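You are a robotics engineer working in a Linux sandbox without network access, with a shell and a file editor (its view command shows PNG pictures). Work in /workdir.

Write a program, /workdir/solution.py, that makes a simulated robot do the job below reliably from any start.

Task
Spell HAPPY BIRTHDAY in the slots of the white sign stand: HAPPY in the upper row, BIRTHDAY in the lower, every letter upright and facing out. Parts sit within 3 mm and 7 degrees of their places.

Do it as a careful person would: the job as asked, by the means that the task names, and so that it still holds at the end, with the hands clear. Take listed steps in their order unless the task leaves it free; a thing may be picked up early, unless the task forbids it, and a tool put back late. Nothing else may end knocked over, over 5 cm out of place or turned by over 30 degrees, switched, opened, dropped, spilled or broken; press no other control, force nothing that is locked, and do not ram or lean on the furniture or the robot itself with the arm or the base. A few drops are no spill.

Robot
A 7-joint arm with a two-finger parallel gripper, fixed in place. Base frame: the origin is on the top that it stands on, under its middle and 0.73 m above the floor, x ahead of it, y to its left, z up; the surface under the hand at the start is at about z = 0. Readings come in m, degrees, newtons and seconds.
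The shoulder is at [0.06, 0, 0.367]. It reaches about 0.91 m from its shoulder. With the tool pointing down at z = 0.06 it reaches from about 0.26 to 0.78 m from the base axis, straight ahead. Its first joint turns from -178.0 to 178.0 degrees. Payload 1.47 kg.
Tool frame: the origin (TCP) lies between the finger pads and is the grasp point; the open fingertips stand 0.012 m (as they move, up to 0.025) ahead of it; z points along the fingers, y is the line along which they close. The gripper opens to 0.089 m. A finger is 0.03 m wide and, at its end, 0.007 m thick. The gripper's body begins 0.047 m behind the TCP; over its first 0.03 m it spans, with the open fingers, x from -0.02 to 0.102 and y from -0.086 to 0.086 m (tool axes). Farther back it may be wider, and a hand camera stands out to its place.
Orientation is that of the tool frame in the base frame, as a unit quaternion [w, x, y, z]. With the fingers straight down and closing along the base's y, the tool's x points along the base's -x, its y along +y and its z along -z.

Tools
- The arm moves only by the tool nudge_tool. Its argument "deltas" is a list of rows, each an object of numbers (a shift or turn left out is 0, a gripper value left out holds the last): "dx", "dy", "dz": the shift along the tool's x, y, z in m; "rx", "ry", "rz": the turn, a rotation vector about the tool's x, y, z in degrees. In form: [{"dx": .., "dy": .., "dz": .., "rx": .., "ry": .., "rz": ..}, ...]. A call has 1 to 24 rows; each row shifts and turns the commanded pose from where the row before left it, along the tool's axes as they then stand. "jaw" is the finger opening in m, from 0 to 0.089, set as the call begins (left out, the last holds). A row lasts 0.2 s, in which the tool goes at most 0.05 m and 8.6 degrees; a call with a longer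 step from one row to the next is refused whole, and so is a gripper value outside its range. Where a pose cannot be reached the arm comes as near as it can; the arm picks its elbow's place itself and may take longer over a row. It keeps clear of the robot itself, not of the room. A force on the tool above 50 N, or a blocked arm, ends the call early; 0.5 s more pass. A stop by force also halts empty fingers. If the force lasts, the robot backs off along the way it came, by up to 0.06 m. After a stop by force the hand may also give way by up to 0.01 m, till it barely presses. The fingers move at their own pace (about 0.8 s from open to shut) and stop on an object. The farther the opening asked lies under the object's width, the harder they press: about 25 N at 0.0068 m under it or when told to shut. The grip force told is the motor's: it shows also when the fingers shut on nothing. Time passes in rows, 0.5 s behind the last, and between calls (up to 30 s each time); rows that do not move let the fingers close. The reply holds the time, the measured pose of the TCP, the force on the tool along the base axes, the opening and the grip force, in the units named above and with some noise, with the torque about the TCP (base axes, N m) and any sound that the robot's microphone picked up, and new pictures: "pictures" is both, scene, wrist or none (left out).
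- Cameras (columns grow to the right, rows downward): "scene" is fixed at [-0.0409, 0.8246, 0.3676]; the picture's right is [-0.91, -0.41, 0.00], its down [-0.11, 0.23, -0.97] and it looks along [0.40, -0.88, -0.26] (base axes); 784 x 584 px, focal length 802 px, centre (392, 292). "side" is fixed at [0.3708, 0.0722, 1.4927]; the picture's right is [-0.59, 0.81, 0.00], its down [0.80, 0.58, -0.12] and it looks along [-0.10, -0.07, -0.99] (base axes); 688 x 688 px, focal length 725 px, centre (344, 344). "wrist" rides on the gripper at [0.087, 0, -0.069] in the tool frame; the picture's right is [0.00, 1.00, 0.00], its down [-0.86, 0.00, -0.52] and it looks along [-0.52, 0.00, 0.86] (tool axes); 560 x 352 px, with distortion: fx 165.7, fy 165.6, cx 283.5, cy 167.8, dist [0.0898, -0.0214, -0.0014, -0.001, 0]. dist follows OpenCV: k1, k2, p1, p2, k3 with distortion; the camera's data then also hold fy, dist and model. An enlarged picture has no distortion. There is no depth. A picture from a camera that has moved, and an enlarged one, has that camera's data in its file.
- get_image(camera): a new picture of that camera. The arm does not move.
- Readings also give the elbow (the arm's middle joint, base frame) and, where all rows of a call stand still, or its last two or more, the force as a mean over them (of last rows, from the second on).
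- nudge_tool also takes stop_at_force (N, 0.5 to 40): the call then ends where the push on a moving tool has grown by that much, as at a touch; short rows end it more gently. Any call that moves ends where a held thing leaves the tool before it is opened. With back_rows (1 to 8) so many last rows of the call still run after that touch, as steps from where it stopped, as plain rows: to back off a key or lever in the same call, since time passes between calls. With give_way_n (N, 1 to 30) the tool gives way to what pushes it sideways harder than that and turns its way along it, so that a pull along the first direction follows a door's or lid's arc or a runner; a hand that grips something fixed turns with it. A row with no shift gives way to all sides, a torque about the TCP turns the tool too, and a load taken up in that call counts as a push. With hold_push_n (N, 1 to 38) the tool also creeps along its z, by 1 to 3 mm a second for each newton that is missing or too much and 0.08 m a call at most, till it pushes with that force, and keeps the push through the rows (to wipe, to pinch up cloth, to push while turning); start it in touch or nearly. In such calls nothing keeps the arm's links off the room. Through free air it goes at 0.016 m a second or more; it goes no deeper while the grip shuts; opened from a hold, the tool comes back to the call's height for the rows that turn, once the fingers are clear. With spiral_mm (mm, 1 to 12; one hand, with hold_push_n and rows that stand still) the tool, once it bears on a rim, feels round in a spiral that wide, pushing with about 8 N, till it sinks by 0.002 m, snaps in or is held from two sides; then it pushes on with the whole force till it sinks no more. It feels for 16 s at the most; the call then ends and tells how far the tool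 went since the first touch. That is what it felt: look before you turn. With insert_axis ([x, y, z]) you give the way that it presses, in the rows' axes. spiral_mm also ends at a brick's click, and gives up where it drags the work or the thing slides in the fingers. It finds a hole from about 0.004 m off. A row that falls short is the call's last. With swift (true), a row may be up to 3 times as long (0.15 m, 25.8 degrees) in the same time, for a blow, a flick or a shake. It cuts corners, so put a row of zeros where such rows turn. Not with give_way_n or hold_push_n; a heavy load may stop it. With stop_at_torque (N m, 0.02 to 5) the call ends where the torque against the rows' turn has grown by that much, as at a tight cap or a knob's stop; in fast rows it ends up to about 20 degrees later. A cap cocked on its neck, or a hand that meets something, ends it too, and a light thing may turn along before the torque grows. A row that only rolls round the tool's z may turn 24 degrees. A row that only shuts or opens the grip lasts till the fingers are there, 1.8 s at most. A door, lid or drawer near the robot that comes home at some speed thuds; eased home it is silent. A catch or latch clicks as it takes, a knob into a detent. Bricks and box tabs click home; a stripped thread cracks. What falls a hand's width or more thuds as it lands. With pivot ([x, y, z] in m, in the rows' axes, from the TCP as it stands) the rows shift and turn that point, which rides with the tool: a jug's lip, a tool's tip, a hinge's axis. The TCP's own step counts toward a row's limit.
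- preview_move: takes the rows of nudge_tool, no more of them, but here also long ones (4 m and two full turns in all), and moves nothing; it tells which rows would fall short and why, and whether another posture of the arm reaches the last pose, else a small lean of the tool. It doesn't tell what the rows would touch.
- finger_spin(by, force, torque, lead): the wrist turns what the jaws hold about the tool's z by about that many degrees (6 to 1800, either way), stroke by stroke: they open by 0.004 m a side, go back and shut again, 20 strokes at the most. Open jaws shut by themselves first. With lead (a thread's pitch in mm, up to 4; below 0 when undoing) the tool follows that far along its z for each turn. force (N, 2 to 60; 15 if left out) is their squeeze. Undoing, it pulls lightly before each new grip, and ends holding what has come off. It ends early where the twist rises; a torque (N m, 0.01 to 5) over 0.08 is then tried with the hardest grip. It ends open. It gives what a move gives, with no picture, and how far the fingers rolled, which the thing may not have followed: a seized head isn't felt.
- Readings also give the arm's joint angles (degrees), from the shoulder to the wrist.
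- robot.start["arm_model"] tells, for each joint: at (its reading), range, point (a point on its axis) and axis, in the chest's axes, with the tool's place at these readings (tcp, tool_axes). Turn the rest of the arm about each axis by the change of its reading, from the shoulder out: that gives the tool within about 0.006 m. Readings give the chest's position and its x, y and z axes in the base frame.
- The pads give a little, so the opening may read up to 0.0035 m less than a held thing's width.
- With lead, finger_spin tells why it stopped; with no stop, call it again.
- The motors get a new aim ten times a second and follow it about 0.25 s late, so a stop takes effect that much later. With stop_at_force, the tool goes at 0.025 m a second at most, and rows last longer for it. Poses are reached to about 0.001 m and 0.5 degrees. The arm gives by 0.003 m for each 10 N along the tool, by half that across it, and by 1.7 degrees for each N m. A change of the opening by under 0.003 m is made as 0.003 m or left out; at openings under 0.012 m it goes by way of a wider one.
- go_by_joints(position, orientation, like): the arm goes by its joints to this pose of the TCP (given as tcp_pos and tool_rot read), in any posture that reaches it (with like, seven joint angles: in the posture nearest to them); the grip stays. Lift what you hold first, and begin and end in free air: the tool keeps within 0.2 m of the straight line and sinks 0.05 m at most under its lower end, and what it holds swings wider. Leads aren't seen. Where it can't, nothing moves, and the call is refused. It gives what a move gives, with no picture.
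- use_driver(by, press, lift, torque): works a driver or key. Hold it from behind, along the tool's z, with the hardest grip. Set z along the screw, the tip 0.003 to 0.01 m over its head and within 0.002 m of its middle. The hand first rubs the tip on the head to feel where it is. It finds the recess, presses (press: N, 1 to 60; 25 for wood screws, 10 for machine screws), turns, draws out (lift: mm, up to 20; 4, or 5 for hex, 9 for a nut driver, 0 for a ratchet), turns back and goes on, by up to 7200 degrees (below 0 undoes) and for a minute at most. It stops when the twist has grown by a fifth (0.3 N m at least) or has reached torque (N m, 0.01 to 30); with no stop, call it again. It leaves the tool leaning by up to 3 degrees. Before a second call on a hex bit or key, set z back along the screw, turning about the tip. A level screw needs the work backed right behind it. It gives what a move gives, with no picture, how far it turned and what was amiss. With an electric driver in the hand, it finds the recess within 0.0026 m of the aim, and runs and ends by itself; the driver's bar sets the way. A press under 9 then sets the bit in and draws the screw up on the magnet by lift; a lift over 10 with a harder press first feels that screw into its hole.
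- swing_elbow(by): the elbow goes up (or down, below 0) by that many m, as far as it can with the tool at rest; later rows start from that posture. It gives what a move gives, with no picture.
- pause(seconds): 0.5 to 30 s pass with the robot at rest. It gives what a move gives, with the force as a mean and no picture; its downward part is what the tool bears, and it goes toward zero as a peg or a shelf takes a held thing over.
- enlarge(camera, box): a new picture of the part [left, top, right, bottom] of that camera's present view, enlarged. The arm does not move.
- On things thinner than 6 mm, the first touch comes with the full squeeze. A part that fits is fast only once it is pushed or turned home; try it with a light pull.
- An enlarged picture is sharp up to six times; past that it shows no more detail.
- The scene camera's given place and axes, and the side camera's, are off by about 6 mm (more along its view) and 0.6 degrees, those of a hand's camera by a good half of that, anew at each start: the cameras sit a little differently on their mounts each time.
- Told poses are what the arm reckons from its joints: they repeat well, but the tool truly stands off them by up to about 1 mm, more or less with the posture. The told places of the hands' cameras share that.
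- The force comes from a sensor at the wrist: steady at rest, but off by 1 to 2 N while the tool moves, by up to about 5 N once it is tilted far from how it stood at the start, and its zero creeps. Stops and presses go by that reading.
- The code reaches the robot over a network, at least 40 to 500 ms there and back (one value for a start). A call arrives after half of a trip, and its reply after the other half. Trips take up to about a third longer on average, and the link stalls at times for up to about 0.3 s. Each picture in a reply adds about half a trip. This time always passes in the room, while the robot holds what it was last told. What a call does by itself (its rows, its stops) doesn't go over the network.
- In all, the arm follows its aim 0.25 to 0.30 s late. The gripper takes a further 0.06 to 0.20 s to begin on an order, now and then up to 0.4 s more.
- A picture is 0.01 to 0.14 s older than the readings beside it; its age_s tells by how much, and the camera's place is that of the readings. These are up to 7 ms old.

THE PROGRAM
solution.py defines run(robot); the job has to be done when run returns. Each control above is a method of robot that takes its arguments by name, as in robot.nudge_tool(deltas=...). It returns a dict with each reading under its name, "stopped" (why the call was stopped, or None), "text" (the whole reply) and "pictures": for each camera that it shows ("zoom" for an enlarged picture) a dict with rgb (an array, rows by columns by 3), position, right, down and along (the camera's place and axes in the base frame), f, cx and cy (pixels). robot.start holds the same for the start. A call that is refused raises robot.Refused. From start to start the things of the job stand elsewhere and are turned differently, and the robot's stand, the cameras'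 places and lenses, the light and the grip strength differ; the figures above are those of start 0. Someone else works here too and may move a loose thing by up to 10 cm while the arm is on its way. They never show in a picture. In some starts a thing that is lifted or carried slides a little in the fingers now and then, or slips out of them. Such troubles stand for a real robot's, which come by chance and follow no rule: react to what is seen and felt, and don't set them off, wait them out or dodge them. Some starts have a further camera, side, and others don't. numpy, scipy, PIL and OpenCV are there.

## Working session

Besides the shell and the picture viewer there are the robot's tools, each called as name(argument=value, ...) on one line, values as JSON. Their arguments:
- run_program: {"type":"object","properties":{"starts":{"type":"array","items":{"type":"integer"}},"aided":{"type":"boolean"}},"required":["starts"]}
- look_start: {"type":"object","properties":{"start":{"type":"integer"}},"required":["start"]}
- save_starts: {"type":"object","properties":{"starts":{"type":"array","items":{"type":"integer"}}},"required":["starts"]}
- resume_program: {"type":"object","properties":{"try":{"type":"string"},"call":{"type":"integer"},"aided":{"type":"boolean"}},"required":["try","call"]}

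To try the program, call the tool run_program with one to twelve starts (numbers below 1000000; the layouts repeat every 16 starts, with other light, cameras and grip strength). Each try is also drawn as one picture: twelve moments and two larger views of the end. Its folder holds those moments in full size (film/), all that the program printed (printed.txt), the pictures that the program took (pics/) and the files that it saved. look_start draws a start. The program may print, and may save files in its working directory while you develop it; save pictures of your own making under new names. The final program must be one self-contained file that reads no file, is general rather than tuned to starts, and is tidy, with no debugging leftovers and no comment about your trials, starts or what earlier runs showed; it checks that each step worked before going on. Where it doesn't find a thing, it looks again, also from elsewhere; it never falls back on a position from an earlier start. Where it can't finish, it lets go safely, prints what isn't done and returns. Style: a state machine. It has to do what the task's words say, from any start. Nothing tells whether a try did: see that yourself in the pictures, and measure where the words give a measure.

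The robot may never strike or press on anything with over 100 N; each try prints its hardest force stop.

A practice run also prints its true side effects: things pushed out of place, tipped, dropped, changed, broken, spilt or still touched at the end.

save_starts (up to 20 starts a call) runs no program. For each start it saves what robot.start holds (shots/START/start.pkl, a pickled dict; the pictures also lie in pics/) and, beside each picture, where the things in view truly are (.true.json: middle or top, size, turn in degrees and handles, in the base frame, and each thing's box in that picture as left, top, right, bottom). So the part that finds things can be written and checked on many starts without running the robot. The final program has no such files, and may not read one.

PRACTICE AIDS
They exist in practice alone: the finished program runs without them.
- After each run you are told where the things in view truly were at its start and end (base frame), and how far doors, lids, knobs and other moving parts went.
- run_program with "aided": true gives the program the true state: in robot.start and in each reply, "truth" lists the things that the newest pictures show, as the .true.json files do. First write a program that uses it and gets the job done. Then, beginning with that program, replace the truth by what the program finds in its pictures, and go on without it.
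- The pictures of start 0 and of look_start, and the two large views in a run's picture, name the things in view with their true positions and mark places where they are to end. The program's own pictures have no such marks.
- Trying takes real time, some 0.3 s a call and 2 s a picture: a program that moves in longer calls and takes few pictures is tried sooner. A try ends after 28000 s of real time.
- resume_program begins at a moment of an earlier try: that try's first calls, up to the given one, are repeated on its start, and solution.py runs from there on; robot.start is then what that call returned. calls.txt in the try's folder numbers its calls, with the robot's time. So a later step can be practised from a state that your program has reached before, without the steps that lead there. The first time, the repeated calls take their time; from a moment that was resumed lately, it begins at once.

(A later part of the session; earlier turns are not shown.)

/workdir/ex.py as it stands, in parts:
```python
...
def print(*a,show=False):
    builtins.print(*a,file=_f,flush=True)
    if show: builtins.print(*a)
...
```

View /workdir/runs/034_start108/film.png

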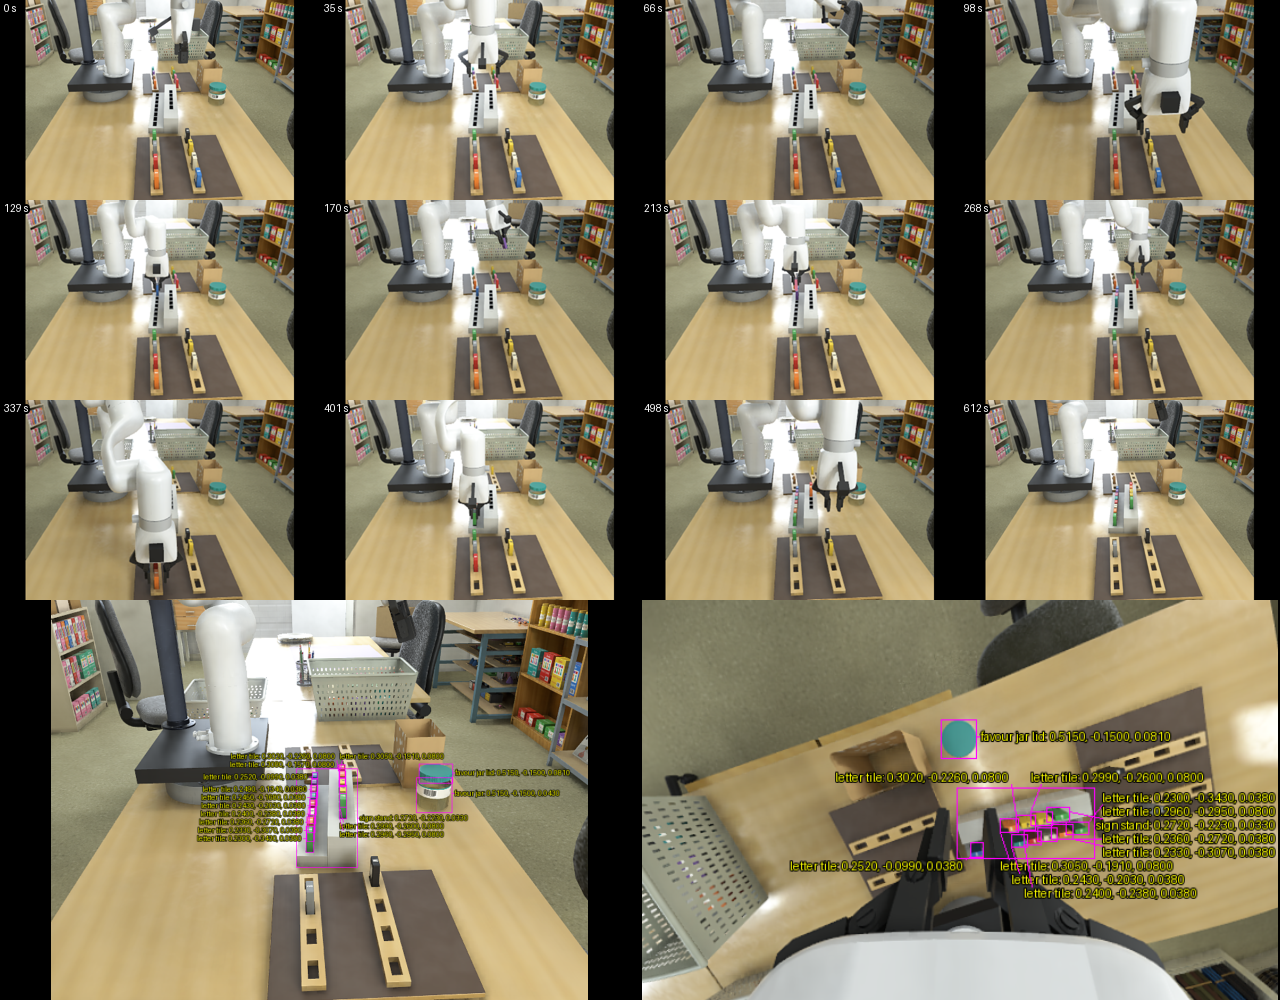

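View /workdir/runs/034_start109/film.png

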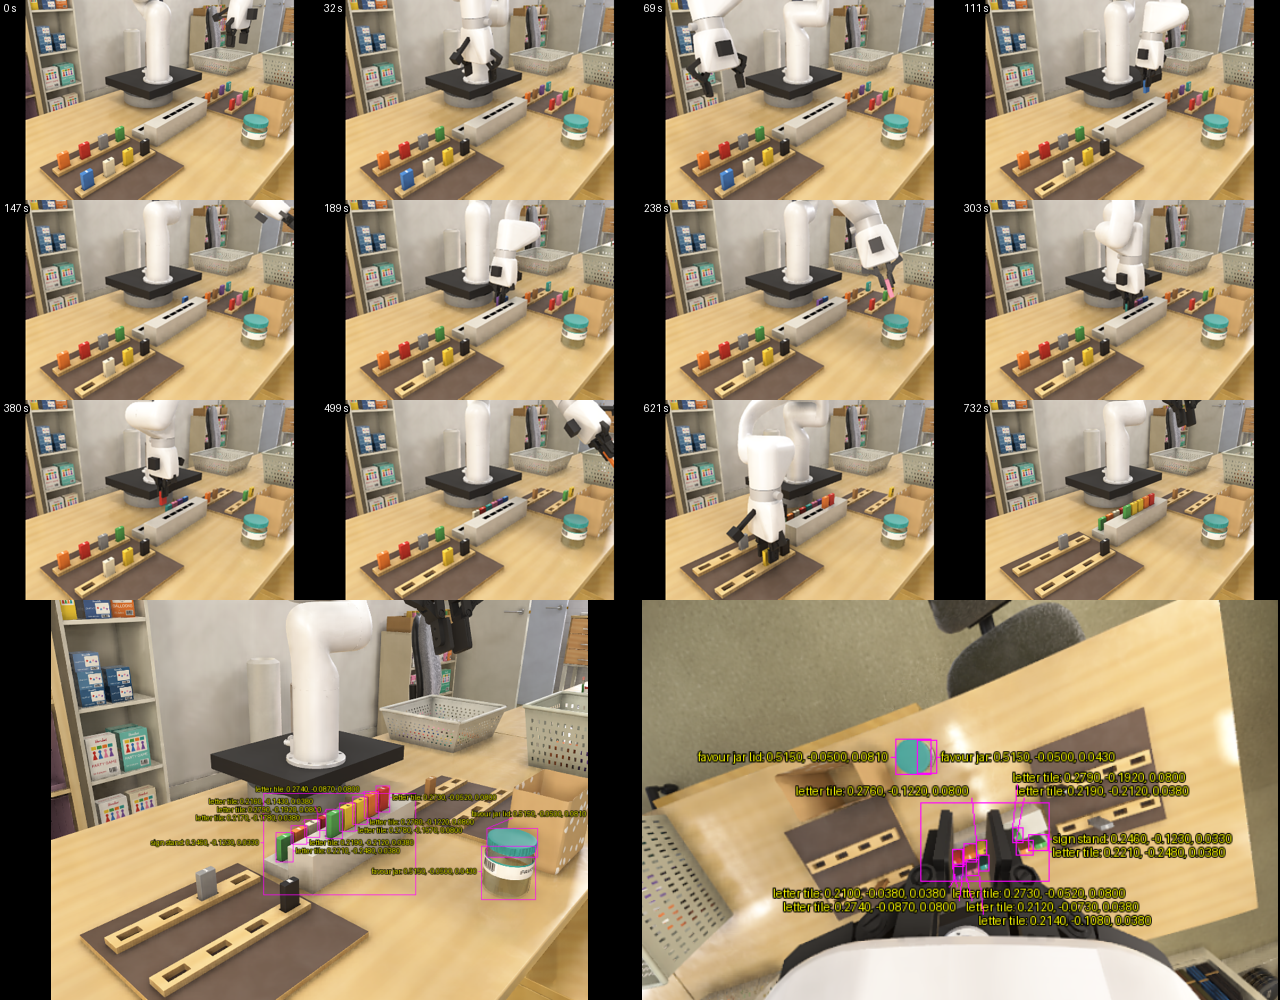

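View /workdir/runs/034_start110/film.png

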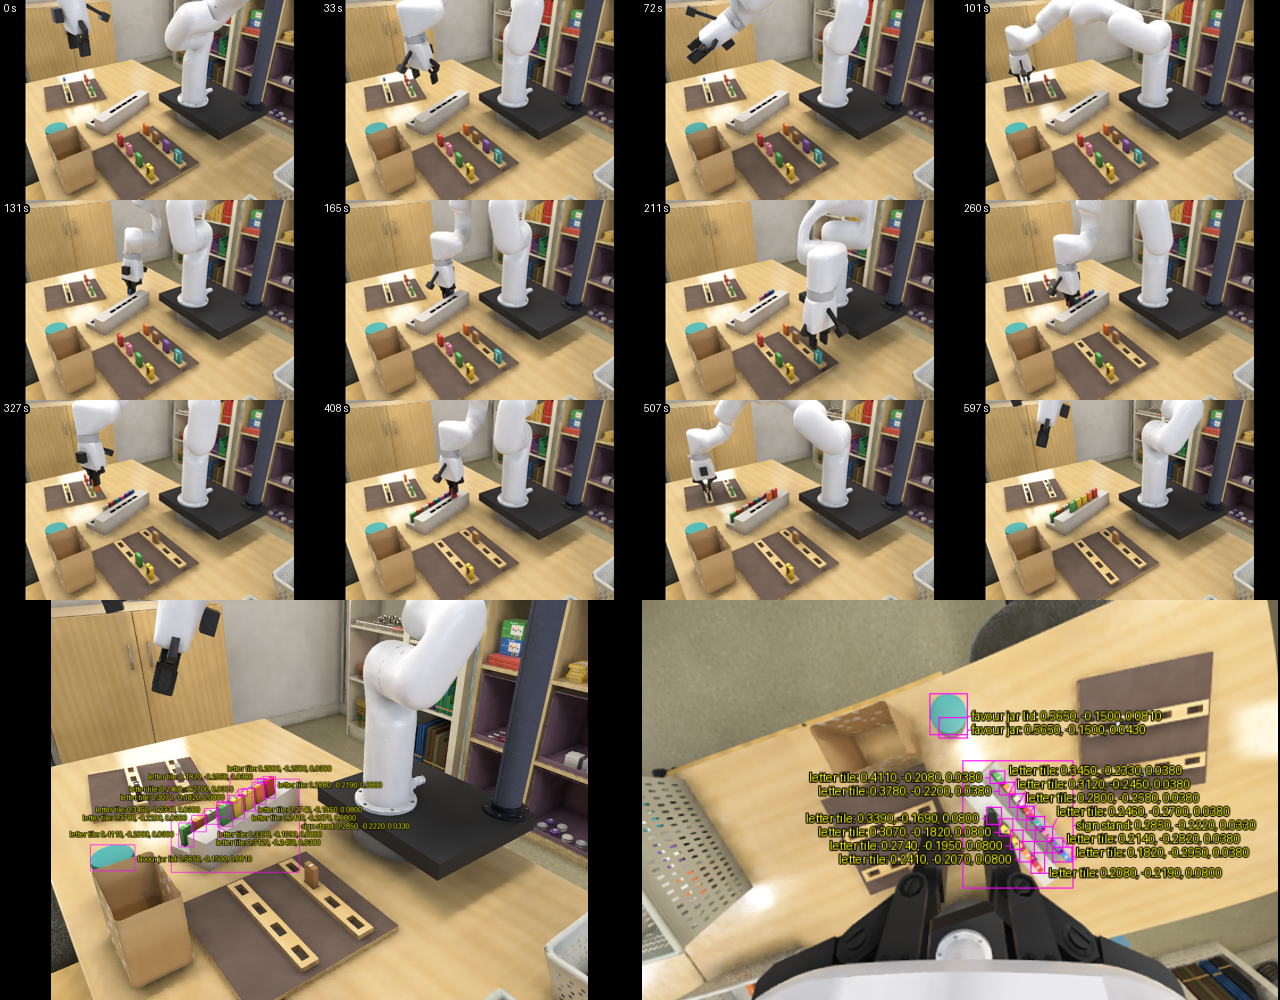

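View /workdir/runs/034_start111/film.png

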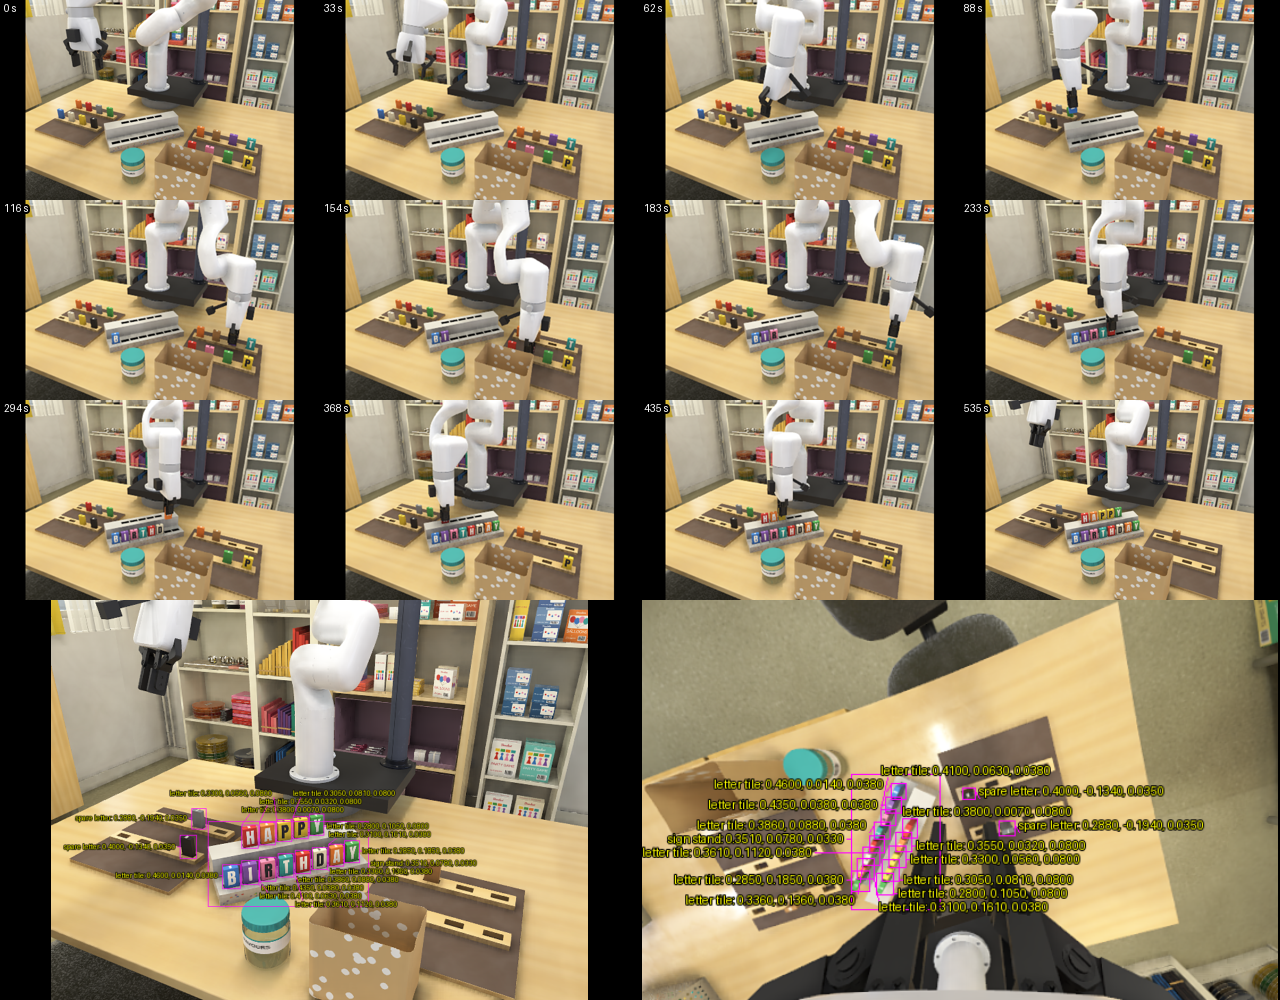

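```bash
cd /workdir && for s in 108 109 110 111; do echo "== $s"; cat runs/034_start$s/printed.txt; ls runs/034_start$s; ls runs/034_start$s/pics | tail -6; done; cat summ.py
```

```text
== 108
calls.txt
film
film.png
pics
printed.txt
solution.py
341_zoom.json
341_zoom.png
343_zoom.json
343_zoom.png
346_zoom.json
346_zoom.png
== 109
calls.txt
film
film.png
pics
printed.txt
solution.py
431_zoom.json
431_zoom.png
433_zoom.json
433_zoom.png
436_zoom.json
436_zoom.png
== 110
calls.txt
film
film.png
pics
printed.txt
solution.py
368_zoom.json
368_zoom.png
370_zoom.json
370_zoom.png
373_zoom.json
373_zoom.png
== 111
calls.txt
film
film.png
pics
printed.txt
solution.py
319_zoom.json
319_zoom.png
321_zoom.json
321_zoom.png
323_zoom.json
323_zoom.png
import json,pickle,glob
for s in range(16):
    T={}
    for f in glob.glob(f'shots/{s}/pics/*.true.json'):
        for t in json.load(open(f))['things']:
            T[(t['name'],tuple(t['centre']))]=t
    st=pickle.load(open(f'shots/{s}/start.pkl','rb'))
    print('==',s,st['tcp_pos'],st['tool_rot'],st['chest position'],list(st['pictures']),[ (p['rgb'].shape,p['f'],p['position'].round(2).tolist()) for p in st['pictures'].values()])
    tiles=[t for t in T.values() if t['name']=='letter tile']
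    for t in T.values():
        if t['name']!='letter tile': print('  ',t['name'],t['centre'],t.get('size'),t.get('yaw'))
    print('  ',len(tiles),set(tuple(t['size']) for t in tiles), set(tuple(t['foot_top_z']) for t in tiles), set(t['tilt'] for t in tiles))
    print('  ',[(t['centre'][0],t['centre'][1],t['yaw']) for t in sorted(tiles,key=lambda t:t['centre'][1])])
```

```bash
cd /workdir && cat > v/meas034.py <<'EOF'
import numpy as np
R={
108:((0.272,-0.223,-95),[(0.308,-0.157,.08,-96),(0.305,-0.191,.08,-96),(0.299,-0.26,.08,-95),(0.302,-0.226,.08,-95),(0.296,-0.295,.08,-95),(0.252,-0.099,.038,-95),(0.249,-0.134,.038,-95),(0.245,-0.168,.038,-96),(0.243,-0.203,.038,-96),(0.24,-0.238,.038,-95),(0.236,-0.272,.038,-95),(0.233,-0.307,.038,-95),(0.23,-0.343,.038,-95)]),
109:((0.246,-0.123,-87),[(0.273,-0.052,.08,-88),(0.219,-0.212,.038,-88),(0.278,-0.157,.08,-87),(0.276,-0.122,.08,-87),(0.279,-0.192,.08,-88),(0.209,-0.002,.038,-88),(0.21,-0.038,.038,-88),(0.212,-0.073,.038,-88),(0.214,-0.108,.038,-88),(0.216,-0.143,.038,-88),(0.217,-0.178,.038,-88),(0.274,-0.087,.08,-88),(0.221,-0.248,.038,-88)]),
110:((0.285,-0.222,21),[(0.208,-0.219,.08,21),(0.378,-0.22,.038,21),(0.307,-0.182,.08,21),(0.274,-0.195,.08,21),(0.339,-0.169,.08,22),(0.182,-0.295,.038,21),(0.214,-0.282,.038,21),(0.246,-0.27,.038,21),(0.28,-0.258,.038,21),(0.312,-0.245,.038,21),(0.345,-0.233,.038,21),(0.241,-0.207,.08,21),(0.411,-0.208,.038,21)]),
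111:((0.351,0.078,136),[(0.38,0.007,.08,136),(0.355,0.032,.08,135),(0.305,0.081,.08,136),(0.33,0.056,.08,136),(0.28,0.105,.08,136),(0.46,0.014,.038,135),(0.435,0.038,.038,135),(0.41,0.063,.038,136),(0.386,0.088,.038,135),(0.361,0.112,.038,135),(0.336,0.136,.038,135),(0.31,0.161,.038,135),(0.285,0.185,.038,136)])}
L="HAPPYBIRTHDAY"
allv={0:[],1:[]}
rows={}
for s,((x,y,a),T) in R.items():
    c,sn=np.cos(np.radians(a)),np.sin(np.radians(a))
    P=[((t[0]-x)*c+(t[1]-y)*sn,-(t[0]-x)*sn+(t[1]-y)*c,t[2],t[3]-a,l) for t,l in zip(T,L)]
    rows[s]=P
    for p in P: allv[int(p[2]>.06)].append(p[1])
v={k:np.mean(x) for k,x in allv.items()}
print('row offsets',v)
for s,P in rows.items():
    up=sorted(p for p in P if p[2]>.06); lo=sorted(p for p in P if p[2]<.06)
    e=[np.hypot(p[0]-(i-(len(r)-1)/2)*.035,p[1]-v[int(p[2]>.06)]) for r in (up,lo) for i,p in enumerate(r)]
    print(s,''.join(p[4] for p in up),''.join(p[4] for p in lo),'worst mm %.1f'%(max(e)*1e3),'deg',max(abs(p[3]) for p in P))
EOF
python3 v/meas034.py
python3 - <<'EOF'
import glob,cv2,numpy as np
runs=[f'runs/033_start{s}' for s in range(96,108)]+[f'runs/034_start{s}' for s in range(108,112)]
for k in range(2):
    rows=[]
    for r in runs[k*8:k*8+8]:
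        fs=sorted(glob.glob(r+'/pics/*_zoom.png'))[-4:]
        ims=[]
        for f in fs:
            im=cv2.imread(f); im=cv2.resize(im,(380,230),interpolation=cv2.INTER_AREA)
            cv2.putText(im,r.split('start')[1]+' '+f.split('/')[-1][:3],(4,16),0,.5,(0,0,255),2)
            ims.append(im)
        rows.append(np.hstack(ims))
    cv2.imwrite(f'v/final_faces_{k}.png',np.vstack(rows))
EOF
for s in 108 109 110 111; do echo "== $s"; tail -14 runs/034_start$s/calls.txt | cut -c1-200; done
```

```text
row offsets {0: np.float64(-0.03113555034245196), 1: np.float64(0.030047768313644398)}
108 HAPPY BIRTHDAY worst mm 1.1 deg 1
109 HAPPY BIRTHDAY worst mm 1.1 deg 1
110 HAPPY BIRTHDAY worst mm 1.2 deg 1
111 HAPPY BIRTHDAY worst mm 1.7 deg 1
== 108
293 589.3 s nudge_tool
294 589.6 s enlarge
295 590.8 s nudge_tool
296 592.0 s go_by_joints
297 592.2 s enlarge
298 594.5 s go_by_joints
299 594.8 s enlarge
300 597.2 s go_by_joints
301 597.5 s enlarge
302 599.8 s go_by_joints
303 604.1 s go_by_joints
304 604.5 s enlarge
305 608.7 s go_by_joints
306 611.6 s go_by_joints
== 109
370 710.5 s nudge_tool
371 711.5 s nudge_tool
372 713.1 s nudge_tool
373 713.2 s enlarge
374 714.2 s nudge_tool
375 715.3 s go_by_joints
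376 715.4 s enlarge
377 717.3 s go_by_joints
378 717.4 s enlarge
379 720.2 s go_by_joints
380 720.2 s enlarge
381 726.5 s go_by_joints
382 726.6 s enlarge
383 732.2 s go_by_joints
== 110
318 578.5 s nudge_tool
319 579.7 s nudge_tool
320 581.4 s nudge_tool
321 581.5 s enlarge
322 582.6 s nudge_tool
323 583.6 s go_by_joints
324 583.8 s enlarge
325 586.2 s go_by_joints
326 586.3 s enlarge
327 591.5 s go_by_joints
328 591.6 s enlarge
329 593.9 s go_by_joints
330 594.0 s enlarge
331 597.4 s go_by_joints
== 111
271 515.9 s nudge_tool
272 517.1 s nudge_tool
273 518.7 s nudge_tool
274 518.8 s enlarge
275 519.9 s nudge_tool
276 521.0 s go_by_joints
277 521.1 s enlarge
278 526.6 s go_by_joints
279 526.7 s enlarge
280 529.4 s go_by_joints
281 529.4 s enlarge
282 531.5 s go_by_joints
283 531.6 s enlarge
284 534.6 s go_by_joints
```

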